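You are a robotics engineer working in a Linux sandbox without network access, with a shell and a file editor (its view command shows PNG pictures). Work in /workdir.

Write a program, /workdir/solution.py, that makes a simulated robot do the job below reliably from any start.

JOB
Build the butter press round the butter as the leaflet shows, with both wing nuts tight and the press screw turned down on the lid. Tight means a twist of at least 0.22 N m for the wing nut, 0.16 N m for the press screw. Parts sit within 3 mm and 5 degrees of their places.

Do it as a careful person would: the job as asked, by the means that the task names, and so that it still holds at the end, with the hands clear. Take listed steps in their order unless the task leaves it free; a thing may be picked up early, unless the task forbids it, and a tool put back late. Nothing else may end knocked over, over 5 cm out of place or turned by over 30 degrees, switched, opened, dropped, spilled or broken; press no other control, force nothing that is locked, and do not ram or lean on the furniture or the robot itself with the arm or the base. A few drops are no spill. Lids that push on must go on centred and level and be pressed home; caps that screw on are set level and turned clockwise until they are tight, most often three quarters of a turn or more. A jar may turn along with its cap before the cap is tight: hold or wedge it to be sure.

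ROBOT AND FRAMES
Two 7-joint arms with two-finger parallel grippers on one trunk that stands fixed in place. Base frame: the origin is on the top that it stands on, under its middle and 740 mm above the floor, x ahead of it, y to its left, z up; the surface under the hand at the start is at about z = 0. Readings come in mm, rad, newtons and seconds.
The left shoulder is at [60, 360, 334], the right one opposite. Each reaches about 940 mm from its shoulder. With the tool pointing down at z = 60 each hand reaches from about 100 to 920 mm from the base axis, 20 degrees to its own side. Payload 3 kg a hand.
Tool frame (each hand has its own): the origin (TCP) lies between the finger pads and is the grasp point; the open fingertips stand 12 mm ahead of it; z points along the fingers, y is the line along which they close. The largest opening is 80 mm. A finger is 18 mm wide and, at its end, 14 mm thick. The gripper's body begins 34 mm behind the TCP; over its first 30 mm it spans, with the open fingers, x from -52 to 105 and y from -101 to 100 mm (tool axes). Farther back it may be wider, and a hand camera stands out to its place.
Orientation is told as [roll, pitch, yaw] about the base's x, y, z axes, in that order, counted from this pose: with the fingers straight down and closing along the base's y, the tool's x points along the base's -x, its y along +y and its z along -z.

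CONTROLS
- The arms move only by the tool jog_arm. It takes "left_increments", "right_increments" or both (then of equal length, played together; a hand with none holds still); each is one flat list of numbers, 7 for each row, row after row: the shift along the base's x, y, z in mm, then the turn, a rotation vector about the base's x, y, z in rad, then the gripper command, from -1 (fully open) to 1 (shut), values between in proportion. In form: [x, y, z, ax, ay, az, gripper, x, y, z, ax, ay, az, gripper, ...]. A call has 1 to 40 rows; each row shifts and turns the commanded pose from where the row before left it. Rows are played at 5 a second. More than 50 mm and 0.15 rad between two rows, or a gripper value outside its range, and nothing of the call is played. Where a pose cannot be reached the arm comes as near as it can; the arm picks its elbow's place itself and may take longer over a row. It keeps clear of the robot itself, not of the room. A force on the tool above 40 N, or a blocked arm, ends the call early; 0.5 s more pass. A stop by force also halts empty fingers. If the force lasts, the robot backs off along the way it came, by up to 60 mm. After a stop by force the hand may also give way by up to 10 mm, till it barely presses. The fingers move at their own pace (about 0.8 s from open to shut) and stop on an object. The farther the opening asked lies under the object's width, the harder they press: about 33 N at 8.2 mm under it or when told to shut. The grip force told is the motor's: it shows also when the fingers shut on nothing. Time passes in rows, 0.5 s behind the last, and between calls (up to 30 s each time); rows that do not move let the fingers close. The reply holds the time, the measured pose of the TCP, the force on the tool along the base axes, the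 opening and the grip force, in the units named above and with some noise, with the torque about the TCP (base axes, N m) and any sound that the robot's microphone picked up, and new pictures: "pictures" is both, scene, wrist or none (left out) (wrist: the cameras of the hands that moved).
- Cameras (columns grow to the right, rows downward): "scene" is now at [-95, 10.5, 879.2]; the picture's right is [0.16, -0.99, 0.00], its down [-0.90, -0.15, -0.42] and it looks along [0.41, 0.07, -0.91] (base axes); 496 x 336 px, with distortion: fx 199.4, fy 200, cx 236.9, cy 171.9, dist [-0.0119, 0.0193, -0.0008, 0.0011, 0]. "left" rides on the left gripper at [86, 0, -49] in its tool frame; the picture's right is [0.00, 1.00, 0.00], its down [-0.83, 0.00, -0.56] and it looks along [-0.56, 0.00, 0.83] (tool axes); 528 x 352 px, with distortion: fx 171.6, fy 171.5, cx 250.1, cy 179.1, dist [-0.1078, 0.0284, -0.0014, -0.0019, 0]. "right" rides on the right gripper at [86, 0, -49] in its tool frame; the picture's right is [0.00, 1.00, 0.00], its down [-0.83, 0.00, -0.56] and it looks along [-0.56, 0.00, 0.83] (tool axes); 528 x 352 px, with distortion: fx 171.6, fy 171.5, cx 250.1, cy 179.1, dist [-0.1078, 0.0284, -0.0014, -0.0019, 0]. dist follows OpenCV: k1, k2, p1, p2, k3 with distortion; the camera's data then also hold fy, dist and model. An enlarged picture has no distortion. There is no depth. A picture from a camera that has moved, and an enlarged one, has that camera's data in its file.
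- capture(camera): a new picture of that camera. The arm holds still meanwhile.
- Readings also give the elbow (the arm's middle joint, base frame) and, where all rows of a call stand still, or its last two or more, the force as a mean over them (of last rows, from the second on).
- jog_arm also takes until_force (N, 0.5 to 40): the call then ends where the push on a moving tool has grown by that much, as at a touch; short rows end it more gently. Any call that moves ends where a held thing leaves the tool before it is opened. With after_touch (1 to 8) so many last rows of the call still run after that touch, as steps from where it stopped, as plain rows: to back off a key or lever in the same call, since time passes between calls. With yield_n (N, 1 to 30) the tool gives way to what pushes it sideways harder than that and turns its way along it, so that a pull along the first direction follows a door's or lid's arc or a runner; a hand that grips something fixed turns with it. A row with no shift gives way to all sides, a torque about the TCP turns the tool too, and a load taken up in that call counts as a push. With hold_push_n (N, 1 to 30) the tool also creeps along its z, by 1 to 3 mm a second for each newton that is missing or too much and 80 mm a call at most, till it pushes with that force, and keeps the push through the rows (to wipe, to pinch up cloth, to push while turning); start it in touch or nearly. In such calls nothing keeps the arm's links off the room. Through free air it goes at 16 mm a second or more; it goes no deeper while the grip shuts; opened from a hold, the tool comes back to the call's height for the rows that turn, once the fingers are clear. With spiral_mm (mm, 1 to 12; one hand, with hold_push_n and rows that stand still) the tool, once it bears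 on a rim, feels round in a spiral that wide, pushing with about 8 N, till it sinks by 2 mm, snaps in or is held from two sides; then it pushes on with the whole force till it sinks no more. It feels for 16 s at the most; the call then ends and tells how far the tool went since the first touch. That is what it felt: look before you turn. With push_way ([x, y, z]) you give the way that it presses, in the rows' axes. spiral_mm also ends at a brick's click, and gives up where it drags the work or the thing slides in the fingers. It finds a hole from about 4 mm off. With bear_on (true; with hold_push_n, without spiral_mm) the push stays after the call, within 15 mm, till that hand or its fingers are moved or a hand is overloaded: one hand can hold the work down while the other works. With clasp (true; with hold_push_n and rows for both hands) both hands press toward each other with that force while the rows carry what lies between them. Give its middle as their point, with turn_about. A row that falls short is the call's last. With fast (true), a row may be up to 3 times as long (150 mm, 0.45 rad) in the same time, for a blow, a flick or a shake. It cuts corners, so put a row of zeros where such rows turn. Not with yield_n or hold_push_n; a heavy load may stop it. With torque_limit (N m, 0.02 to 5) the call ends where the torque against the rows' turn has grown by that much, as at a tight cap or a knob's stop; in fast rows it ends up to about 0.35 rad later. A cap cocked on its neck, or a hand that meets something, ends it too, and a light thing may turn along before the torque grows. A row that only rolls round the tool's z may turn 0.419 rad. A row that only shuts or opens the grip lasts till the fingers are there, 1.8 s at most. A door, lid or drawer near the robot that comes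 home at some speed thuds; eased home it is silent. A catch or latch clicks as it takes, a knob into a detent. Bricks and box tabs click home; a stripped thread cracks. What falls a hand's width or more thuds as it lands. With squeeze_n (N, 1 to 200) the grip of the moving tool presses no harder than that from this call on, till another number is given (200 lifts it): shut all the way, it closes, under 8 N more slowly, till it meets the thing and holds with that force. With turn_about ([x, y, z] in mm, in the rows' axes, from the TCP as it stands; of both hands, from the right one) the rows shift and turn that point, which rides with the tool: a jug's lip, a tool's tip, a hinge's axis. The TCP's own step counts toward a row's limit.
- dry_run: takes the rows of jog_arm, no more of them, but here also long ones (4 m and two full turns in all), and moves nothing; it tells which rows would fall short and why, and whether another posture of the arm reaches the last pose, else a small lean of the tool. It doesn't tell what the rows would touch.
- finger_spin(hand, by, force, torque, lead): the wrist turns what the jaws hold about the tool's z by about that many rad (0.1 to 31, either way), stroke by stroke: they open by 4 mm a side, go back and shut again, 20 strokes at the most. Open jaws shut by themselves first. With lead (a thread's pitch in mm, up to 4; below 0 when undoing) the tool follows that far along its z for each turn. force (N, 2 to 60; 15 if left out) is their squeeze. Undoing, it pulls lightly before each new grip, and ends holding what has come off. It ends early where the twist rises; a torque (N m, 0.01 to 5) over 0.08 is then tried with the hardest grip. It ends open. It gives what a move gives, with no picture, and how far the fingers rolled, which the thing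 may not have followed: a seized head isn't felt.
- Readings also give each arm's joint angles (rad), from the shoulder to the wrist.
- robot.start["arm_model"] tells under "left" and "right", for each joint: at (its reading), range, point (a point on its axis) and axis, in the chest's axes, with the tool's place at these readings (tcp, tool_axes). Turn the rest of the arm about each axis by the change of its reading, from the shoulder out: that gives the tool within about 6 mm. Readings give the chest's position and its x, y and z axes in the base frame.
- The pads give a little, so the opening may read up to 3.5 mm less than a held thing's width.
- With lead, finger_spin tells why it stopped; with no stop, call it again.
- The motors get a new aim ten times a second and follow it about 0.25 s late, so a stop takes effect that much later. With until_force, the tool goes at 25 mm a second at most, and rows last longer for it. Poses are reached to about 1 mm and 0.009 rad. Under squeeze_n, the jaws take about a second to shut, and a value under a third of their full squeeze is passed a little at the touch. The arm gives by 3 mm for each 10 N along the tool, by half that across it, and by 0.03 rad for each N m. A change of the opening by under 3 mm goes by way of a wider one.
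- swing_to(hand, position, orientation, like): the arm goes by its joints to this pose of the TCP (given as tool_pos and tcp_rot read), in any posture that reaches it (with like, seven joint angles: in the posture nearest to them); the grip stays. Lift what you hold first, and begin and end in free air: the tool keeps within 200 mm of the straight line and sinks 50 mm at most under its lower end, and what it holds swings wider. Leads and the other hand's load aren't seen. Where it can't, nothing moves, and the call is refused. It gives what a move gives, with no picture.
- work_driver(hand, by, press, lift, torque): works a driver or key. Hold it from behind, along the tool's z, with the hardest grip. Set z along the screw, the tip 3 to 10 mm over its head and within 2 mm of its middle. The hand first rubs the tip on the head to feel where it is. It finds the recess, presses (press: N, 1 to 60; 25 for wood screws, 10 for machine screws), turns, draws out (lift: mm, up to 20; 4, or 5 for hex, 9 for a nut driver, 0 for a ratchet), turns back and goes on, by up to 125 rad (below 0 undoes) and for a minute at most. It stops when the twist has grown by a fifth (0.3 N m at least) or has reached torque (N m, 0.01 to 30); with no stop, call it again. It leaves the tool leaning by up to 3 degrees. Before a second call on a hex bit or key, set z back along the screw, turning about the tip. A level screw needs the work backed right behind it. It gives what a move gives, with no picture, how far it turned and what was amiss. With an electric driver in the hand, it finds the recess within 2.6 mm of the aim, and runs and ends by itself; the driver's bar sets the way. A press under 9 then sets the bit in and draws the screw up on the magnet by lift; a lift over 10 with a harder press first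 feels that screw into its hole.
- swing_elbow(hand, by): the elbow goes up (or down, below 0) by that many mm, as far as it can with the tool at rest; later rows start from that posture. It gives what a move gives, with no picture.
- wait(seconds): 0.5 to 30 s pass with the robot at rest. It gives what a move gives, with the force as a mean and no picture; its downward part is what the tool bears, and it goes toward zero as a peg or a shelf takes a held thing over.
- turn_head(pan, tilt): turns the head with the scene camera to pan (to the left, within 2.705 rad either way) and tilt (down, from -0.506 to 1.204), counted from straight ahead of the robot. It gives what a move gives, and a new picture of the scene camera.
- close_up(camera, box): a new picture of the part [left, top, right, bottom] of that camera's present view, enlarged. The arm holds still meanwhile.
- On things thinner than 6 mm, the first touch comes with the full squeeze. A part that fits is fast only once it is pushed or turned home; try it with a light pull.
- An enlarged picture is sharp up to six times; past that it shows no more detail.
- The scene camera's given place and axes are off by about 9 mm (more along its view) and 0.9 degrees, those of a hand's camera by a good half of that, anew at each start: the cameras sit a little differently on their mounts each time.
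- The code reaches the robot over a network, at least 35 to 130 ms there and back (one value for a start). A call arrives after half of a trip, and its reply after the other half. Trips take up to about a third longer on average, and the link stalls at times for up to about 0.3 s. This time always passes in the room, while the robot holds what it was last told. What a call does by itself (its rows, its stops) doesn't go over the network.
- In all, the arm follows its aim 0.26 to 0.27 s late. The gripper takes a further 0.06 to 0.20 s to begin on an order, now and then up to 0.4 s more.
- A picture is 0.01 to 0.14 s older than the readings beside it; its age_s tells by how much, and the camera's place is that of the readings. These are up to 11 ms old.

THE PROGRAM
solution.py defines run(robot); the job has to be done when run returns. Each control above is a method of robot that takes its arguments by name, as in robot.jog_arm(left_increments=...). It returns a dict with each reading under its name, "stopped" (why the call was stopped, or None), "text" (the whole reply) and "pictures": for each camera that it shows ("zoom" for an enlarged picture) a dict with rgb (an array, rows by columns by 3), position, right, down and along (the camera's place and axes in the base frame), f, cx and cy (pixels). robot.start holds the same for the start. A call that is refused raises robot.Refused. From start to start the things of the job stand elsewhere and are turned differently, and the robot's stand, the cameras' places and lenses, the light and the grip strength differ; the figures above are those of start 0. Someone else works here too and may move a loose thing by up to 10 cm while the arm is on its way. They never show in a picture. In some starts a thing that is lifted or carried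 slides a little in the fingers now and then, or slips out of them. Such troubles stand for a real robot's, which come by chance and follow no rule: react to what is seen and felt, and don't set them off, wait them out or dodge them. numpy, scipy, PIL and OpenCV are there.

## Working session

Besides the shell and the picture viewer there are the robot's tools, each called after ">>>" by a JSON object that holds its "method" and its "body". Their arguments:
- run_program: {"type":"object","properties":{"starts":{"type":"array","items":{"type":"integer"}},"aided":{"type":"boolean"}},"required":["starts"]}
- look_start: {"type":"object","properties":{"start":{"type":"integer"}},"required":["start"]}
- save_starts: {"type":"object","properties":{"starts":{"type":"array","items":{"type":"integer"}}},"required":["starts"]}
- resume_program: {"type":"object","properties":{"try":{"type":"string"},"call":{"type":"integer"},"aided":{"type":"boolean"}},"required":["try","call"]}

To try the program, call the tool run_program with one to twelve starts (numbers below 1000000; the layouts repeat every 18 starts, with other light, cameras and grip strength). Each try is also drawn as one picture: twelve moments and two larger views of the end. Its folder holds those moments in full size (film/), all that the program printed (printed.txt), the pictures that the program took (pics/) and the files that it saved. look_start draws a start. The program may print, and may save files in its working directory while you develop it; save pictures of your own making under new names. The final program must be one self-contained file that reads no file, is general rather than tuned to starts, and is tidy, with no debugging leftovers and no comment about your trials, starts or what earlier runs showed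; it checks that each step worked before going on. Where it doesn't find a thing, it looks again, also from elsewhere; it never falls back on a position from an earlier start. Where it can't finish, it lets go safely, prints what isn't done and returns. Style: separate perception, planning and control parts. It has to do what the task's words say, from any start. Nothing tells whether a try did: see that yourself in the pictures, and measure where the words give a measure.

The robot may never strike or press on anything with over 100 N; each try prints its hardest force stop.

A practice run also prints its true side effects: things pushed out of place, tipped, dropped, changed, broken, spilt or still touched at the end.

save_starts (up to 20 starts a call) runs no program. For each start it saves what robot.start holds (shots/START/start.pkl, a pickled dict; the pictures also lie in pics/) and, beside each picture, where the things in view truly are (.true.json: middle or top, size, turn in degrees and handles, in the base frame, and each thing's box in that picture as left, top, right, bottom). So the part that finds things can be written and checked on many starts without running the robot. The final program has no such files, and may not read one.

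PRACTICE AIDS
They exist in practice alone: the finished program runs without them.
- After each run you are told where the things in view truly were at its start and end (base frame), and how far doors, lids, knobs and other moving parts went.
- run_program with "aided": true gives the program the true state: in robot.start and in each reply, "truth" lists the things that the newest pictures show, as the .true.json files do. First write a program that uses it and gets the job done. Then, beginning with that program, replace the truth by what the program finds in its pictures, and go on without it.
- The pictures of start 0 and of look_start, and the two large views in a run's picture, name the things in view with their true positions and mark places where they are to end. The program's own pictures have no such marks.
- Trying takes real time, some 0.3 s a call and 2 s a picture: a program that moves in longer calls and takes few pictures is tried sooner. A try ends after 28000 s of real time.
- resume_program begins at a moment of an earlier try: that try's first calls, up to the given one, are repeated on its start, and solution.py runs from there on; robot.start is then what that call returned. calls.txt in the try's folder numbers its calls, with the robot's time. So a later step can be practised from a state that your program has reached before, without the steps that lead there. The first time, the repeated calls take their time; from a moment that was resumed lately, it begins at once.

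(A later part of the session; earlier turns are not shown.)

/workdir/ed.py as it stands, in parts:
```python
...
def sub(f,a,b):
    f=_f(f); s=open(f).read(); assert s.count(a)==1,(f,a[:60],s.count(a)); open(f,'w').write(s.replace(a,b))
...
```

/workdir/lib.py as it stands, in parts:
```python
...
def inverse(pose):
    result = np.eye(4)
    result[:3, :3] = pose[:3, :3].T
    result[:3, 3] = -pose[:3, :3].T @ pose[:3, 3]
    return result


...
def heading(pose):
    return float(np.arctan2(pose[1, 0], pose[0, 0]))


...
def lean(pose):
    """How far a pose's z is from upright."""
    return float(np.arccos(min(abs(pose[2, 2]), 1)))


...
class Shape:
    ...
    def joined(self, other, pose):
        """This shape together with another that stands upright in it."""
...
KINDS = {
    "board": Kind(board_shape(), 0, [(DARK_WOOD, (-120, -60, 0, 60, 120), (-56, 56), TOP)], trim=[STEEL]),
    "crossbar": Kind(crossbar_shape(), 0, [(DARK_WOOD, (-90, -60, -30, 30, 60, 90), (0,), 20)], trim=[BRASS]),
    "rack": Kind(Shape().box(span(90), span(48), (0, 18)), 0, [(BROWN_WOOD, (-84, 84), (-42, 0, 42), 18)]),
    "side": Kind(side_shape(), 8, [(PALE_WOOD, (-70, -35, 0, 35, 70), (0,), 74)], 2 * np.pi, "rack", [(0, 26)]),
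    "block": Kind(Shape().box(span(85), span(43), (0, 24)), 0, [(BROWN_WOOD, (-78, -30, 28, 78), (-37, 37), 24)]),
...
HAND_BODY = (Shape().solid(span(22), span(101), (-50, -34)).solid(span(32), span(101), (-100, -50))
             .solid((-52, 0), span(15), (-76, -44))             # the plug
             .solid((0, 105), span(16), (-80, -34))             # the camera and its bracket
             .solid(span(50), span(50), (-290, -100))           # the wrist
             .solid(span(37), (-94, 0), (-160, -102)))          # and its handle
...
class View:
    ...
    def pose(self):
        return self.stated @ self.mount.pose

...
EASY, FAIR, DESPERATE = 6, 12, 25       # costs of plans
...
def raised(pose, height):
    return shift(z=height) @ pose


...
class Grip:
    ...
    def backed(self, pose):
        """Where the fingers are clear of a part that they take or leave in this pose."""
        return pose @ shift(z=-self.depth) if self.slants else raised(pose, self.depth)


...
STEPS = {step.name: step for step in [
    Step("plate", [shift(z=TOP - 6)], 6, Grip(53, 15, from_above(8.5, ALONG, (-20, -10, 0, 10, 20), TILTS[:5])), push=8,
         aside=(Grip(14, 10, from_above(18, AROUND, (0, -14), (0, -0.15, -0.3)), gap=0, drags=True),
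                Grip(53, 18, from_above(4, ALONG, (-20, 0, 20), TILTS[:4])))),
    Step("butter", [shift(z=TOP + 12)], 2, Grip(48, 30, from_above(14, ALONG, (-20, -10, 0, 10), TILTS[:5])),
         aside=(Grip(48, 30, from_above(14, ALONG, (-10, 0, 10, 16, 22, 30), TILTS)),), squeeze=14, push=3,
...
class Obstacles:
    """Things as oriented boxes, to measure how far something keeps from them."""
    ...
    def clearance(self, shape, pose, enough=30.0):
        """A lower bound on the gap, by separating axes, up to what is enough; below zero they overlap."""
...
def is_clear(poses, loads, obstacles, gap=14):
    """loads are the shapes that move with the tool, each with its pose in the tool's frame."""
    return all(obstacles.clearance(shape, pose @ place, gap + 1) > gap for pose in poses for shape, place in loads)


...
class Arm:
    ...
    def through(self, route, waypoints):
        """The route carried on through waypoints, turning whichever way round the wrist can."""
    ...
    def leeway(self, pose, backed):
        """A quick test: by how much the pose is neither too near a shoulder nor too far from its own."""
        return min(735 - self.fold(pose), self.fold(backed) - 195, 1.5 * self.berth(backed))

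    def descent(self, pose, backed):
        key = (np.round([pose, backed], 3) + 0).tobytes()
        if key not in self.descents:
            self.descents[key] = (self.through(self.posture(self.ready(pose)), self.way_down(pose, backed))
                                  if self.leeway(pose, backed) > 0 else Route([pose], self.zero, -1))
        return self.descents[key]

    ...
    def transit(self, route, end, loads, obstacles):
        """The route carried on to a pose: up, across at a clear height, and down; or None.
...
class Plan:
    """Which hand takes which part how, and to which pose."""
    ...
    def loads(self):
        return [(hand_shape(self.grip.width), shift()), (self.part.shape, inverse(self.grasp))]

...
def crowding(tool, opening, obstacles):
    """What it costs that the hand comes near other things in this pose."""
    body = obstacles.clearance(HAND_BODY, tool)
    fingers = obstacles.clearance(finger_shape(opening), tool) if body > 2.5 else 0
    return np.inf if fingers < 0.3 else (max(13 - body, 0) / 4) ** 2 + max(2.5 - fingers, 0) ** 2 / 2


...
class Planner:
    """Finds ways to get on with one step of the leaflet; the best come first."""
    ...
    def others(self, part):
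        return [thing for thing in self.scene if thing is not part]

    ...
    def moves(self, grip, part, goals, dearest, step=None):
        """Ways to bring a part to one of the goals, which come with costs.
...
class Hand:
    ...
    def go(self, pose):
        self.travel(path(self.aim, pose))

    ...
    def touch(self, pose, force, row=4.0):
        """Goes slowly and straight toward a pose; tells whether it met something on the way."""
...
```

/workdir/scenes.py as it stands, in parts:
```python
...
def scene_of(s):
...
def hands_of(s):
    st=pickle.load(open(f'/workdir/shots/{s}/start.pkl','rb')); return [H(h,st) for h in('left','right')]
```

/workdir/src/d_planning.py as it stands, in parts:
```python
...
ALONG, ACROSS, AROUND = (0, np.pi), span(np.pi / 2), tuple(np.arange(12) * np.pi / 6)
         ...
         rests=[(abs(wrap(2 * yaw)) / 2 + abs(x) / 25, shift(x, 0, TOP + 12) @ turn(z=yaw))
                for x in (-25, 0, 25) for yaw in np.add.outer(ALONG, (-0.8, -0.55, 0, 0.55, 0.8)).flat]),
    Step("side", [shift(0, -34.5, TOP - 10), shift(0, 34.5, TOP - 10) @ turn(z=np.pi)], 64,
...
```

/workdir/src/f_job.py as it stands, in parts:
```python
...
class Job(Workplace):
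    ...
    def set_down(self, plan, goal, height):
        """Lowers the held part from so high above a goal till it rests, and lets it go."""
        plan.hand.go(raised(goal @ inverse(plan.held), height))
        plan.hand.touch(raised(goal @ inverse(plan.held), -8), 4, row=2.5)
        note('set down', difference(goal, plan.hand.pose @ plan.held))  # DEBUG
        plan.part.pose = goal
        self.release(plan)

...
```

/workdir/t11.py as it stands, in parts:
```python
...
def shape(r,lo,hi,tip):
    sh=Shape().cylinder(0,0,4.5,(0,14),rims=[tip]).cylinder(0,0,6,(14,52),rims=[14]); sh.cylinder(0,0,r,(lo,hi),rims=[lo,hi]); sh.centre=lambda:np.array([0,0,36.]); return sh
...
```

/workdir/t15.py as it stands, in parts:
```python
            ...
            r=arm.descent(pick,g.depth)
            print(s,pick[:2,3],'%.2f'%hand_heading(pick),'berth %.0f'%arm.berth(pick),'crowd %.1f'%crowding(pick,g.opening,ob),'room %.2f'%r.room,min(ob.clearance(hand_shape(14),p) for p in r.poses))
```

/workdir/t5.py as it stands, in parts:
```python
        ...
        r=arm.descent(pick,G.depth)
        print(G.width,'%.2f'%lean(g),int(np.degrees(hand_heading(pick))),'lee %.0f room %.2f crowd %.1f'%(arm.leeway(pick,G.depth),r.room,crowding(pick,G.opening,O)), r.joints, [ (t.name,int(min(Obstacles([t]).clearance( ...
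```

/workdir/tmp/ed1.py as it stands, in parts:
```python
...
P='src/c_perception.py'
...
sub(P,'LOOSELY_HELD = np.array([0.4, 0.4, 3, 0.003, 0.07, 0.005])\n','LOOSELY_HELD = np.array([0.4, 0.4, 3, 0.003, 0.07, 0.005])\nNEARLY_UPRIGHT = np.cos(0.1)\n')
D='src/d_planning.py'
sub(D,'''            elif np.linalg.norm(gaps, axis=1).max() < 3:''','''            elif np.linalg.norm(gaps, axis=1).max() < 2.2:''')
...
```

```bash
cd /workdir && ./lg 032_start110 0 110 200 | grep -E "butter|gripped|set down" | head; cat > tmp/d6.py <<'E'
from scenes import *
import lib
np.set_printoptions(precision=2,suppress=True,linewidth=200)
scene=scene_of(2); hands=hands_of(2); B=scene[0]; B.shape=B.shape.joined(KINDS['plate'].shape,STEPS['plate'].seats[0]); scene=[t for t in scene if t.name!='plate']
b=[t for t in scene if t.name=='butter'][0]; step=STEPS['butter']; P=Planner(step,step.seats,hands,scene); g=step.aside[0]; O=Obstacles(P.others(b)); it=Obstacles([b]); A=hands[0].arm
for c,gr in g.grasps:
    pick=b.pose@gr
    if lean(gr)>.4 and it.clearance(HAND_BODY,pick)>4.5 and A.leeway(pick,g.backed(pick))>0:
        r=A.descent(pick,g.backed(pick)); p=next(P.moves(replace(g,grasps=[(c,gr)]),b,P.rests,DESPERATE),None) if r.room>=0 else None
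        print(gr[:3,3],round(lean(gr),2),pick[:3,2],'lee %.0f'%A.leeway(pick,g.backed(pick)),'crowd %.1f'%crowding(pick,g.opening,O),'room %.2f'%r.room,r.joints,p and p.cost)
E
./py tmp/d6.py
```

```text
  48  114.4 gripped 52.4 [-0.75 0.76 0.08]
  65  146.8 plan butter left carry 8.7 [0.00 0.00 29.3] 0.75 0.00 [279.1 26.4] 
  67  149.9 close look 0.66 [0.37 -1.89] <butter [240.9 462.8 4.0] -65.9 err [-0.08 0.82 -0.50] 0.1 t0> v67
  70  156.6 gripped 47.8 [-0.18 -0.08 0.76]
  74  168.9 set down [-0.11 -1.06 8.1](23 -4 6)
  78  173.1 close look 0.59 [0.12 2.52] <butter [279.2 28.9 40.0] -118.6 err [-0.82 1.91 -0.50] -0.6 t0> v78
  86  193.8 plan butter right fit 1.56 [-10.0 0.00 27.3] 0.15 1.12 [278.8 51.4] 
  88  196.7 close look 0.70 [1.43 -1.72] <butter [280.6 27.2 40.0] -118.7 err [0.60 0.19 -0.50] -0.7 t0> v88
  91  203.1 gripped 48.1 [0.11 0.06 0.58]
  94  208.6 sight 0.78 [-0.03 1.09] [-0.24 -0.35 -0.18](0 -1 -1) v94 <butter [278.0 51.1 51.5] -89.8 err [-0.04 0.13 -0.04] 0.2 t0>
[16.    0.   29.06] 0.85 [-0.31  0.69 -0.66] lee 8 crowd 0.0 room 0.11 [-0.28  0.25  0.26  2.92 -1.21  0.9   0.05] None
[22.    0.   29.06] 0.85 [-0.31  0.69 -0.66] lee 11 crowd 0.0 room 0.13 [-0.25  0.25  0.26  2.91 -1.19  0.9   0.05] None
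[30.    0.   29.26] 0.75 [-0.28  0.62 -0.73] lee 0 crowd 0.0 room 0.06 [-0.28  0.2   0.24  2.94 -1.21  0.8   0.02] None
[30.    0.   29.06] 0.85 [-0.31  0.69 -0.66] lee 16 crowd 0.0 room 0.15 [-0.22  0.26  0.26  2.9  -1.15  0.91  0.05] None
[-16.     0.    29.26] 0.75 [ 0.28 -0.62 -0.73] lee 15 crowd 0.0 room 0.13 [-0.36  0.24 -0.51  2.91  1.15  0.87 -0.04] None
[-16.     0.    29.06] 0.85 [ 0.31 -0.69 -0.66] lee 32 crowd 0.0 room 0.21 [-0.42  0.3  -0.52  2.86  1.11  0.99 -0.07] None
[-22.     0.    29.26] 0.75 [ 0.28 -0.62 -0.73] lee 19 crowd 0.0 room 0.15 [-0.39  0.24 -0.51  2.9   1.13  0.87 -0.04] None
[-22.     0.    29.06] 0.85 [ 0.31 -0.69 -0.66] lee 36 crowd 0.0 room 0.20 [-0.45  0.31 -0.51  2.85  1.09  0.99 -0.07] None
[-30.     0.    29.27] 0.6 [ 0.23 -0.52 -0.83] lee 1 crowd 0.0 room 0.02 [-0.32  0.17 -0.5   2.95  1.17  0.69  0.01] None
[-30.     0.    29.26] 0.75 [ 0.28 -0.62 -0.73] lee 24 crowd 0.0 room 0.17 [-0.43  0.25 -0.5   2.89  1.1   0.87 -0.03] None
[-30.     0.    29.06] 0.85 [ 0.31 -0.69 -0.66] lee 41 crowd 0.0 room 0.20 [-0.48  0.31 -0.51  2.84  1.06  0.99 -0.06] None
```

```bash
cd /workdir && ./lg 032_start110 70 75 200; cat >> tmp/d6.py <<'E'
print()
for c,gr in g.grasps:
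    if np.allclose(gr[:3,3],[-16,0,29.06],atol=.1) and (b.pose@gr)[0,2]>0 or np.allclose(gr[:3,3],[-16,0,29.26],atol=.1) and (b.pose@gr)[0,2]>0:
        for e,goal in P.rests:
            pl=goal@gr; cr=crowding(pl,55,O)
            if cr<25:
                ar=A.descent(pl,raised(pl,9)); pn=Plan(0,hands[0],b,g,gr,goal)
                r=A.descent(b.pose@gr,g.backed(b.pose@gr)); ac=A.transit(A.through(r,[raised(b.pose@gr,30)]),raised(pl,9),pn.loads,O)
                print(round(lean(gr),2),goal[:2,3],round(heading(goal),2),pl[:3,2],'cr %.1f body %.1f'%(cr,O.clearance(HAND_BODY,pl)),'arr %.2f'%ar.room,ar.joints,bool(ac),is_clear([g.backed(pl)],pn.loads[:1],O,gap=2))
E
./py tmp/d6.py | tail -n +12
```

```text
  70  156.6 gripped 47.8 [-0.18 -0.08 0.76]
  72  166.8 off [0.04 -1.89 -0.66](23 0 3) 0.17 [0.48 0.21 0.34 2.64 1.47 0.63 0.48]
  73  167.8 off [-0.02 -1.82 -0.20](25 -2 2) 0.17 [0.48 0.21 0.35 2.64 1.47 0.63 0.48]
  74  168.9 set down [-0.11 -1.06 8.1](23 -4 6)

0.6 [277.56  77.  ] 1.04 [ 0.29  0.49 -0.83] cr 2.1 body 7.3 arr 0.87 [ 0.89  0.25  0.22  2.56 -0.75  0.86 -0.34] False True
0.6 [278.44  27.  ] -2.1 [-0.29 -0.49 -0.83] cr 2.1 body 7.3 arr 0.23 [ 0.96  0.2  -0.1   2.66  1.47  0.59  0.52] False True
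```

```bash
cd /workdir && python - <<'E'
from ed import *
D='src/d_planning.py'
sub(D,'''for yaw in np.add.outer(ALONG, (-0.8, -0.55, 0, 0.55, 0.8)).flat]),''','''for yaw in AROUND]),''')
sub('src/f_job.py','''        plan.hand.go(raised(goal @ inverse(plan.held), height))
        plan.hand.touch(raised(goal @ inverse(plan.held), -8), 4, row=2.5)
''','''        hand, place = plan.hand, goal @ inverse(plan.held)
        hand.go(raised(place, height))
        if hand.touch(raised(place, -8), 4, row=2.5) and (hand.pose - place)[2, 3] > 3:
            hand.touch(raised(place, -8), 6, row=2)
''')
E
./allplan 0 2 7 11 12 15 | tr '|' '\n' | grep -E "butter|:"; python build.py dev; grep -n "" runs/032_start110/calls.txt | sed -n '72,75p' | cut -c1-400
```

```text
0: 
 fit butter [237 472]->[291 64] l c8.5 tilt0.45 room0.00 1s 
2: 
 CARRY butter [241 462]->[278 27] l c10.2 off16 tilt0.85 room0.11 6s 
7: 
 CARRY butter [230 475]->[338 8] l c3.8 tilt0.60 room0.07 5s 
11: 
 CARRY butter [245 459]->[313 13] l c6.8 tilt0.60 room0.00 10s 
12: 
 CARRY butter [239 474]->[265 43] l c6.9 tilt0.60 room0.00 11s 
15: 
 CARRY butter [298 456]->[293 70] l c4.9 off30 tilt0.30 room0.09 3s 
72:72 166.8 s jog_arm
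73:73 167.8 s jog_arm
74:74 168.9 s jog_arm
75:75 169.9 s jog_arm
```

>>> {"method": "run_program", "body": {"starts": [114,119,120,122,124,113,115,111,110,104], "aided": true}}

```text
start 114: the program ran to its end; ended at 1115 s after 540 calls; force stops 0; side effects: none; picture: runs/033_start114/film.png
truly, at the start (base frame, mm): press board middle [309.0, 47.0, 79.0], turned -103.0 degrees; pattern plate middle [275.0, 315.0, 9.0], turned -112.0 degrees; butter block middle [280.0, 465.0, 24.0], turned -99.0 degrees; long mould side middle [404.0, 392.0, 45.0], turned -96.0 degrees; short mould end middle [449.0, -144.0, 40.0], turned -95.0 degrees; brass clamp middle [273.0, -125.0, 18.0], turned -95.0 degrees; long mould side middle [456.0, 387.0, 45.0], turned -96.0 degrees; short mould end middle [444.0, -204.0, 40.0], turned -95.0 degrees; brass clamp middle [250.0, -164.0, 18.0], turned -90.0 degrees; pressing lid middle [343.0, -242.0, 17.0], turned -84.0 degrees; crossbar middle [462.0, 57.0, 11.0], turned -95.0 degrees; wing nut middle [140.0, -168.0, 11.0], turned -127.0 degrees; wing nut middle [390.0, -337.0, 11.0], turned -93.0 degrees; press screw middle [439.0, -262.0, 44.0], turned -95.0 degrees; grooved block middle [430.0, 389.0, 9.0], turned -96.0 degrees; leaflet middle [622.0, -7.0, 133.0], turned -87.0 degrees
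truly, at the end (base frame, mm): press board middle [307.0, 47.0, 79.0], turned -103.0 degrees; long mould side middle [274.0, 55.0, 55.0], turned -103.0 degrees; short mould end middle [320.0, 102.0, 60.0], turned -103.0 degrees; brass clamp middle [322.0, 115.0, 82.0], turned 77.0 degrees; long mould side middle [341.0, 39.0, 55.0], turned 77.0 degrees; short mould end middle [295.0, -9.0, 60.0], turned -103.0 degrees; brass clamp middle [292.0, -22.0, 82.0], turned -103.0 degrees; pressing lid middle [307.0, 46.0, 97.0], turned -102.0 degrees; crossbar middle [306.0, 46.0, 137.0], turned -103.0 degrees; wing nut middle [331.0, 152.0, 157.0], turned -82.0 degrees; wing nut middle [284.0, -59.0, 157.0], turned -81.0 degrees; press screw middle [306.0, 46.0, 150.0], turned -95.0 degrees

start 119: the program ran to its end; ended at 2157 s after 1018 calls; force stops 0; side effects: none; picture: runs/033_start119/film.png
truly, at the start (base frame, mm): press board middle [312.0, 38.0, 79.0], turned -88.0 degrees; pattern plate middle [162.0, 231.0, 9.0], turned -111.0 degrees; butter block middle [245.0, 459.0, 24.0], turned -77.0 degrees; long mould side middle [427.0, 371.0, 45.0], turned -72.0 degrees; short mould end middle [461.0, -213.0, 40.0], turned -87.0 degrees; brass clamp middle [277.0, -131.0, 18.0], turned -90.0 degrees; long mould side middle [477.0, 387.0, 45.0], turned -72.0 degrees; short mould end middle [464.0, -273.0, 40.0], turned -87.0 degrees; brass clamp middle [313.0, -192.0, 18.0], turned -90.0 degrees; pressing lid middle [338.0, -288.0, 17.0], turned -93.0 degrees; crossbar middle [464.0, 110.0, 11.0], turned -92.0 degrees; wing nut middle [211.0, -275.0, 11.0], turned -102.0 degrees; wing nut middle [271.0, -340.0, 11.0], turned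 -86.0 degrees; press screw middle [467.0, -331.0, 44.0], turned -87.0 degrees; leaflet middle [638.0, 70.0, 133.0], turned -90.0 degrees; holding block middle [464.0, -273.0, 12.0], turned -87.0 degrees
truly, at the end (base frame, mm): press board middle [312.0, 38.0, 79.0], turned -88.0 degrees; butter block middle [310.0, 38.0, 60.0], turned -88.0 degrees; long mould side middle [347.0, 38.0, 55.0], turned 92.0 degrees; short mould end middle [314.0, -19.0, 60.0], turned -88.0 degrees; brass clamp middle [315.0, -33.0, 82.0], turned 91.0 degrees; long mould side middle [278.0, 36.0, 55.0], turned -88.0 degrees; short mould end middle [310.0, 93.0, 60.0], turned -88.0 degrees; brass clamp middle [310.0, 108.0, 82.0], turned -89.0 degrees; pressing lid middle [313.0, 37.0, 97.0], turned -88.0 degrees; crossbar middle [313.0, 37.0, 137.0], turned -88.0 degrees; wing nut middle [308.0, 145.0, 157.0], turned -69.0 degrees; wing nut middle [316.0, -70.0, 157.0], turned -68.0 degrees; press screw middle [313.0, 37.0, 150.0], turned 147.0 degrees
Trouble: the clamp has shifted in the fingers.
Trouble: the part slipped out of the fingers.
Trouble: the press is not where it was.
Trouble: the press is not where it was.
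Trouble: the press is not where it was.
Trouble: the press is not where it was.
Trouble: the part slipped out of the fingers.

start 120: the program ran to its end; ended at 1099 s after 542 calls; force stops 0; side effects: none; picture: runs/033_start120/film.png
truly, at the start (base frame, mm): press board middle [271.0, 67.0, 79.0], turned -104.0 degrees; pattern plate middle [215.0, 288.0, 9.0], turned -128.0 degrees; butter block middle [239.0, 474.0, 24.0], turned -73.0 degrees; long mould side middle [413.0, 338.0, 45.0], turned -110.0 degrees; short mould end middle [474.0, -168.0, 40.0], turned -100.0 degrees; brass clamp middle [216.0, -133.0, 18.0], turned -98.0 degrees; long mould side middle [461.0, 320.0, 45.0], turned -110.0 degrees; short mould end middle [464.0, -228.0, 40.0], turned -100.0 degrees; brass clamp middle [183.0, -180.0, 18.0], turned -95.0 degrees; pressing lid middle [319.0, -257.0, 17.0], turned -86.0 degrees; crossbar middle [455.0, 80.0, 11.0], turned -101.0 degrees; wing nut middle [157.0, -242.0, 11.0], turned -96.0 degrees; wing nut middle [340.0, -354.0, 11.0], turned -79.0 degrees; press screw middle [454.0, -285.0, 44.0], turned -100.0 degrees; grooved block middle [437.0, 329.0, 9.0], turned -110.0 degrees; holding block middle [464.0, -228.0, 12.0], turned -100.0 degrees
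truly, at the end (base frame, mm): press board middle [271.0, 67.0, 79.0], turned -104.0 degrees; long mould side middle [238.0, 75.0, 55.0], turned -104.0 degrees; short mould end middle [285.0, 122.0, 60.0], turned -104.0 degrees; brass clamp middle [289.0, 135.0, 82.0], turned 75.0 degrees; long mould side middle [305.0, 58.0, 55.0], turned 76.0 degrees; short mould end middle [258.0, 13.0, 60.0], turned -104.0 degrees; brass clamp middle [255.0, -1.0, 82.0], turned -105.0 degrees; pressing lid middle [272.0, 66.0, 97.0], turned -104.0 degrees; crossbar middle [271.0, 66.0, 137.0], turned -104.0 degrees; wing nut middle [245.0, -38.0, 157.0], turned -86.0 degrees; wing nut middle [298.0, 171.0, 157.0], turned -38.0 degrees; press screw middle [271.0, 66.0, 150.0], turned -97.0 degrees

start 122: the program ran to its end; ended at 1384 s after 667 calls; force stops 0; side effects: none; picture: runs/033_start122/film.png
truly, at the start (base frame, mm): press board middle [301.0, 50.0, 79.0], turned -71.0 degrees; pattern plate middle [179.0, 279.0, 9.0], turned -115.0 degrees; butter block middle [258.0, 458.0, 24.0], turned -112.0 degrees; long mould side middle [401.0, 424.0, 45.0], turned -102.0 degrees; short mould end middle [463.0, -210.0, 40.0], turned -87.0 degrees; brass clamp middle [298.0, -132.0, 18.0], turned -99.0 degrees; long mould side middle [452.0, 413.0, 45.0], turned -102.0 degrees; short mould end middle [466.0, -270.0, 40.0], turned -87.0 degrees; brass clamp middle [256.0, -190.0, 18.0], turned -86.0 degrees; pressing lid middle [326.0, -280.0, 17.0], turned -90.0 degrees; crossbar middle [470.0, -11.0, 11.0], turned -87.0 degrees; wing nut middle [196.0, -140.0, 11.0], turned -113.0 degrees; wing nut middle [167.0, -223.0, 11.0], turned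 -54.0 degrees; press screw middle [469.0, -328.0, 44.0], turned -87.0 degrees; grooved block middle [426.0, 419.0, 9.0], turned -102.0 degrees; leaflet middle [619.0, 70.0, 133.0], turned -87.0 degrees
truly, at the end (base frame, mm): press board middle [300.0, 50.0, 79.0], turned -72.0 degrees; pattern plate middle [300.0, 51.0, 31.0], turned -72.0 degrees; long mould side middle [268.0, 39.0, 55.0], turned -72.0 degrees; short mould end middle [283.0, 104.0, 60.0], turned -72.0 degrees; brass clamp middle [323.0, -17.0, 82.0], turned -71.0 degrees; long mould side middle [333.0, 61.0, 55.0], turned 108.0 degrees; short mould end middle [319.0, -3.0, 60.0], turned -72.0 degrees; brass clamp middle [278.0, 117.0, 82.0], turned -72.0 degrees; pressing lid middle [301.0, 50.0, 97.0], turned -72.0 degrees; crossbar middle [301.0, 50.0, 137.0], turned -72.0 degrees; wing nut middle [334.0, -52.0, 157.0], turned -98.0 degrees; wing nut middle [267.0, 153.0, 157.0], turned -142.0 degrees; press screw middle [301.0, 50.0, 150.0], turned 159.0 degrees
Trouble: the crossbar is not where it was.
Trouble: the crossbar is not where it was.
Trouble: the end has shifted in the fingers.

start 124: the program ran to its end; ended at 1091 s after 557 calls; force stops 0; side effects: none; picture: runs/033_start124/film.png
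truly, at the start (base frame, mm): press board middle [283.0, 49.0, 79.0], turned -65.0 degrees; pattern plate middle [242.0, 287.0, 9.0], turned -100.0 degrees; butter block middle [243.0, 478.0, 24.0], turned -121.0 degrees; long mould side middle [388.0, 319.0, 45.0], turned -94.0 degrees; short mould end middle [469.0, -199.0, 40.0], turned -74.0 degrees; brass clamp middle [263.0, -136.0, 18.0], turned -91.0 degrees; long mould side middle [439.0, 315.0, 45.0], turned -94.0 degrees; short mould end middle [486.0, -257.0, 40.0], turned -74.0 degrees; brass clamp middle [350.0, -188.0, 18.0], turned -87.0 degrees; pressing lid middle [357.0, -318.0, 17.0], turned -114.0 degrees; crossbar middle [456.0, 20.0, 11.0], turned -89.0 degrees; wing nut middle [246.0, -256.0, 11.0], turned -117.0 degrees; wing nut middle [156.0, -231.0, 11.0], turned -114.0 degrees; press screw middle [502.0, -312.0, 44.0], turned -74.0 degrees; leaflet middle [617.0, 126.0, 133.0], turned -89.0 degrees; holding block middle [486.0, -257.0, 12.0], turned -74.0 degrees
truly, at the end (base frame, mm): press board middle [283.0, 48.0, 79.0], turned -65.0 degrees; long mould side middle [252.0, 34.0, 55.0], turned -66.0 degrees; short mould end middle [307.0, -3.0, 60.0], turned -65.0 degrees; brass clamp middle [254.0, 113.0, 82.0], turned -66.0 degrees; long mould side middle [314.0, 63.0, 55.0], turned 115.0 degrees; short mould end middle [259.0, 100.0, 60.0], turned 115.0 degrees; brass clamp middle [311.0, -15.0, 82.0], turned -65.0 degrees; pressing lid middle [284.0, 49.0, 97.0], turned -65.0 degrees; crossbar middle [284.0, 49.0, 137.0], turned -65.0 degrees; wing nut middle [328.0, -50.0, 157.0], turned -90.0 degrees; wing nut middle [238.0, 146.0, 157.0], turned -136.0 degrees;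 press screw middle [284.0, 49.0, 150.0], turned -50.0 degrees
Trouble: the crossbar is not where it was.

start 113: the program ran to its end; ended at 5568 s after 2259 calls; force stops 0; side effects: none; picture: runs/033_start113/film.png
truly, at the start (base frame, mm): press board middle [309.0, 49.0, 79.0], turned -75.0 degrees; pattern plate middle [319.0, 280.0, 9.0], turned -92.0 degrees; butter block middle [275.0, 438.0, 24.0], turned -127.0 degrees; long mould side middle [427.0, 372.0, 45.0], turned -79.0 degrees; short mould end middle [473.0, -170.0, 40.0], turned -99.0 degrees; brass clamp middle [259.0, -121.0, 18.0], turned -84.0 degrees; long mould side middle [478.0, 381.0, 45.0], turned -79.0 degrees; short mould end middle [463.0, -229.0, 40.0], turned -99.0 degrees; brass clamp middle [290.0, -185.0, 18.0], turned -95.0 degrees; pressing lid middle [325.0, -303.0, 17.0], turned -76.0 degrees; crossbar middle [462.0, 98.0, 11.0], turned -83.0 degrees; wing nut middle [201.0, -203.0, 11.0], turned -86.0 degrees; wing nut middle [215.0, -337.0, 11.0], turned -104.0 degrees; press screw middle [454.0, -286.0, 44.0], turned -99.0 degrees; leaflet middle [633.0, 65.0, 133.0], turned -90.0 degrees; grooved block middle [453.0, 376.0, 9.0], turned -79.0 degrees
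truly, at the end (base frame, mm): press board middle [309.0, 49.0, 79.0], turned -75.0 degrees; long mould side middle [343.0, 57.0, 55.0], turned 105.0 degrees; short mould end middle [296.0, 103.0, 60.0], turned -76.0 degrees; brass clamp middle [292.0, 116.0, 82.0], turned 104.0 degrees; long mould side middle [276.0, 40.0, 55.0], turned -75.0 degrees; brass clamp middle [328.0, -20.0, 82.0], turned -75.0 degrees; pressing lid middle [310.0, 48.0, 97.0], turned -75.0 degrees; crossbar middle [309.0, 49.0, 137.0], turned -76.0 degrees; wing nut middle [212.0, -356.0, 11.0], turned -92.0 degrees; press screw middle [454.0, -286.0, 44.0], turned -99.0 degrees
Trouble: the crossbar is not where it was.
Trouble: the part slipped out of the fingers.
Trouble: the arm fell short.
Trouble: the arm fell short.
Trouble: the part slipped out of the fingers.
Trouble: the fingers met something beside the crossbar.
Trouble: the part slipped out of the fingers.
Trouble: the hand met something on its way.
Trouble: the hand met something on its way.
Trouble: the hand met something on its way.
Trouble: the hand met something on its way.
Trouble: the nut stays hard to take.
Trouble: the nut stays hard to take.
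Trouble: no hand can bring the nut to its place.
Trouble: no hand can bring the nut to its place.
Trouble: no hand can bring the nut to its place.
Trouble: no hand can bring the nut to its place.
Trouble: no hand can bring the nut to its place.
FAILED Trouble('no hand can bring the nut to its place')

start 115: the program ran to its end; ended at 2816 s after 1366 calls; force stops 0; side effects: none; picture: runs/033_start115/film.png
truly, at the start (base frame, mm): press board middle [338.0, 33.0, 79.0], turned -90.0 degrees; pattern plate middle [157.0, 219.0, 9.0], turned -126.0 degrees; butter block middle [230.0, 475.0, 24.0], turned -98.0 degrees; long mould side middle [421.0, 366.0, 45.0], turned -64.0 degrees; short mould end middle [473.0, -176.0, 40.0], turned -107.0 degrees; brass clamp middle [170.0, -48.0, 18.0], turned -61.0 degrees; long mould side middle [468.0, 389.0, 45.0], turned -64.0 degrees; short mould end middle [455.0, -233.0, 40.0], turned -107.0 degrees; brass clamp middle [223.0, -140.0, 18.0], turned -93.0 degrees; pressing lid middle [332.0, -206.0, 17.0], turned -101.0 degrees; crossbar middle [475.0, 35.0, 11.0], turned -94.0 degrees; wing nut middle [145.0, -147.0, 11.0], turned -95.0 degrees; wing nut middle [245.0, -358.0, 11.0], turned -73.0 degrees; press screw middle [438.0, -289.0, 44.0], turned -107.0 degrees; grooved block middle [444.0, 377.0, 9.0], turned -64.0 degrees; leaflet middle [638.0, 70.0, 133.0], turned -90.0 degrees
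truly, at the end (base frame, mm): press board middle [338.0, 32.0, 79.0], turned -91.0 degrees; long mould side middle [372.0, 32.0, 55.0], turned 89.0 degrees; short mould end middle [339.0, 88.0, 60.0], turned -90.0 degrees; brass clamp middle [338.0, 102.0, 82.0], turned -91.0 degrees; long mould side middle [304.0, 32.0, 55.0], turned -90.0 degrees; short mould end middle [337.0, -24.0, 60.0], turned -90.0 degrees; brass clamp middle [338.0, -39.0, 82.0], turned -90.0 degrees; pressing lid middle [338.0, 32.0, 97.0], turned -90.0 degrees; crossbar middle [338.0, 32.0, 137.0], turned -90.0 degrees; wing nut middle [337.0, -76.0, 157.0], turned -69.0 degrees; wing nut middle [339.0, 140.0, 157.0], turned -71.0 degrees; press screw middle [338.0, 32.0, 150.0], turned -85.0 degrees
Trouble: the crossbar is not where it was.
Trouble: the part slipped out of the fingers.
Trouble: the end has shifted in the fingers.
Trouble: the part slipped out of the fingers.
Trouble: the nut was not found.
Trouble: the nut was not found.
Trouble: the nut was not found.
Trouble: the nut was not found.

start 111: the program ran to its end; ended at 1179 s after 585 calls; force stops 0; side effects: none; picture: runs/033_start111/film.png
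truly, at the start (base frame, mm): press board middle [322.0, 84.0, 79.0], turned -92.0 degrees; pattern plate middle [196.0, 185.0, 9.0], turned -91.0 degrees; butter block middle [276.0, 466.0, 24.0], turned -86.0 degrees; long mould side middle [417.0, 386.0, 45.0], turned -111.0 degrees; short mould end middle [450.0, -155.0, 40.0], turned -92.0 degrees; brass clamp middle [179.0, -101.0, 18.0], turned -78.0 degrees; long mould side middle [465.0, 367.0, 45.0], turned -111.0 degrees; short mould end middle [448.0, -215.0, 40.0], turned -92.0 degrees; brass clamp middle [188.0, -186.0, 18.0], turned -55.0 degrees; pressing lid middle [330.0, -291.0, 17.0], turned -104.0 degrees; crossbar middle [492.0, 61.0, 11.0], turned -91.0 degrees; wing nut middle [196.0, -260.0, 11.0], turned -119.0 degrees; wing nut middle [249.0, -316.0, 11.0], turned -79.0 degrees; press screw middle [447.0, -273.0, 44.0], turned -92.0 degrees; grooved block middle [441.0, 376.0, 9.0], turned -111.0 degrees; leaflet middle [629.0, 14.0, 133.0], turned -89.0 degrees
truly, at the end (base frame, mm): press board middle [322.0, 84.0, 79.0], turned -92.0 degrees; long mould side middle [287.0, 85.0, 55.0], turned -92.0 degrees; short mould end middle [323.0, 140.0, 60.0], turned -92.0 degrees; brass clamp middle [319.0, 14.0, 82.0], turned -93.0 degrees; long mould side middle [356.0, 82.0, 55.0], turned 88.0 degrees; short mould end middle [320.0, 27.0, 60.0], turned -92.0 degrees; brass clamp middle [324.0, 155.0, 82.0], turned -92.0 degrees; pressing lid middle [321.0, 83.0, 97.0], turned -92.0 degrees; crossbar middle [321.0, 85.0, 137.0], turned -92.0 degrees; wing nut middle [318.0, -24.0, 157.0], turned -107.0 degrees; wing nut middle [326.0, 192.0, 157.0], turned -28.0 degrees; press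 screw middle [321.0, 85.0, 150.0], turned -82.0 degrees
Trouble: the end has shifted in the fingers.

start 110: the program ran to its end; ended at 1078 s after 548 calls; force stops 0; side effects: none; picture: runs/033_start110/film.png
truly, at the start (base frame, mm): press board middle [278.0, 52.0, 79.0], turned -89.0 degrees; pattern plate middle [269.0, 290.0, 9.0], turned -98.0 degrees; butter block middle [241.0, 462.0, 24.0], turned -66.0 degrees; long mould side middle [414.0, 376.0, 45.0], turned -99.0 degrees; short mould end middle [470.0, -197.0, 40.0], turned -65.0 degrees; brass clamp middle [345.0, -125.0, 18.0], turned -82.0 degrees; long mould side middle [466.0, 369.0, 45.0], turned -99.0 degrees; short mould end middle [495.0, -252.0, 40.0], turned -65.0 degrees; brass clamp middle [185.0, -158.0, 18.0], turned -64.0 degrees; pressing lid middle [353.0, -243.0, 17.0], turned -97.0 degrees; crossbar middle [432.0, 101.0, 11.0], turned -68.0 degrees; wing nut middle [186.0, -235.0, 11.0], turned -86.0 degrees; wing nut middle [328.0, -360.0, 11.0], turned -83.0 degrees; press screw middle [519.0, -305.0, 44.0], turned -65.0 degrees; holding block middle [495.0, -252.0, 12.0], turned -65.0 degrees; grooved block middle [440.0, 372.0, 9.0], turned -99.0 degrees
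truly, at the end (base frame, mm): press board middle [278.0, 51.0, 79.0], turned -89.0 degrees; pattern plate middle [278.0, 51.0, 31.0], turned -89.0 degrees; butter block middle [278.0, 52.0, 60.0], turned -90.0 degrees; long mould side middle [244.0, 51.0, 55.0], turned -89.0 degrees; short mould end middle [280.0, -4.0, 60.0], turned -89.0 degrees; brass clamp middle [278.0, 121.0, 82.0], turned -89.0 degrees; long mould side middle [313.0, 52.0, 55.0], turned 91.0 degrees; short mould end middle [277.0, 108.0, 60.0], turned 91.0 degrees; brass clamp middle [279.0, -19.0, 82.0], turned -90.0 degrees; pressing lid middle [279.0, 52.0, 97.0], turned -89.0 degrees; crossbar middle [279.0, 50.0, 137.0], turned -89.0 degrees; wing nut middle [280.0, -57.0, 157.0], turned -66.0 degrees; wing nut middle [277.0, 159.0, 157.0], turned -74.0 degrees; press screw middle [279.0, 50.0, 150.0], turned -39.0 degrees

start 104: the program ran to its end; ended at 1322 s after 643 calls; force stops 2, the hardest at 40 N; side effects: none; picture: runs/033_start104/film.png
truly, at the start (base frame, mm): press board middle [301.0, 50.0, 79.0], turned -71.0 degrees; pattern plate middle [179.0, 279.0, 9.0], turned -115.0 degrees; butter block middle [258.0, 458.0, 24.0], turned -112.0 degrees; long mould side middle [401.0, 424.0, 45.0], turned -102.0 degrees; short mould end middle [463.0, -210.0, 40.0], turned -87.0 degrees; brass clamp middle [298.0, -132.0, 18.0], turned -99.0 degrees; long mould side middle [452.0, 413.0, 45.0], turned -102.0 degrees; short mould end middle [466.0, -270.0, 40.0], turned -87.0 degrees; brass clamp middle [256.0, -190.0, 18.0], turned -86.0 degrees; pressing lid middle [326.0, -280.0, 17.0], turned -90.0 degrees; crossbar middle [470.0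, -12.0, 11.0], turned -87.0 degrees; wing nut middle [196.0, -140.0, 11.0], turned -113.0 degrees; wing nut middle [167.0, -223.0, 11.0], turned -54.0 degrees; press screw middle [469.0, -328.0, 44.0], turned -87.0 degrees; leaflet middle [619.0, 70.0, 133.0], turned -87.0 degrees; grooved block middle [427.0, 419.0, 9.0], turned -102.0 degrees
truly, at the end (base frame, mm): press board middle [300.0, 49.0, 79.0], turned -71.0 degrees; butter block middle [300.0, 50.0, 60.0], turned 109.0 degrees; long mould side middle [268.0, 39.0, 55.0], turned -71.0 degrees; short mould end middle [282.0, 103.0, 60.0], turned -72.0 degrees; brass clamp middle [279.0, 116.0, 82.0], turned -71.0 degrees; long mould side middle [333.0, 61.0, 55.0], turned 109.0 degrees; short mould end middle [318.0, -3.0, 60.0], turned -72.0 degrees; brass clamp middle [323.0, -17.0, 82.0], turned -71.0 degrees; pressing lid middle [301.0, 50.0, 97.0], turned -71.0 degrees; crossbar middle [300.0, 49.0, 137.0], turned -72.0 degrees; wing nut middle [334.0, -53.0, 157.0], turned -97.0 degrees; wing nut middle [266.0, 152.0, 157.0], turned -145.0 degrees; press screw middle [300.0, 49.0, 150.0], turned 159.0 degrees
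Trouble: the crossbar is not where it was.
Trouble: the crossbar is not where it was.
```

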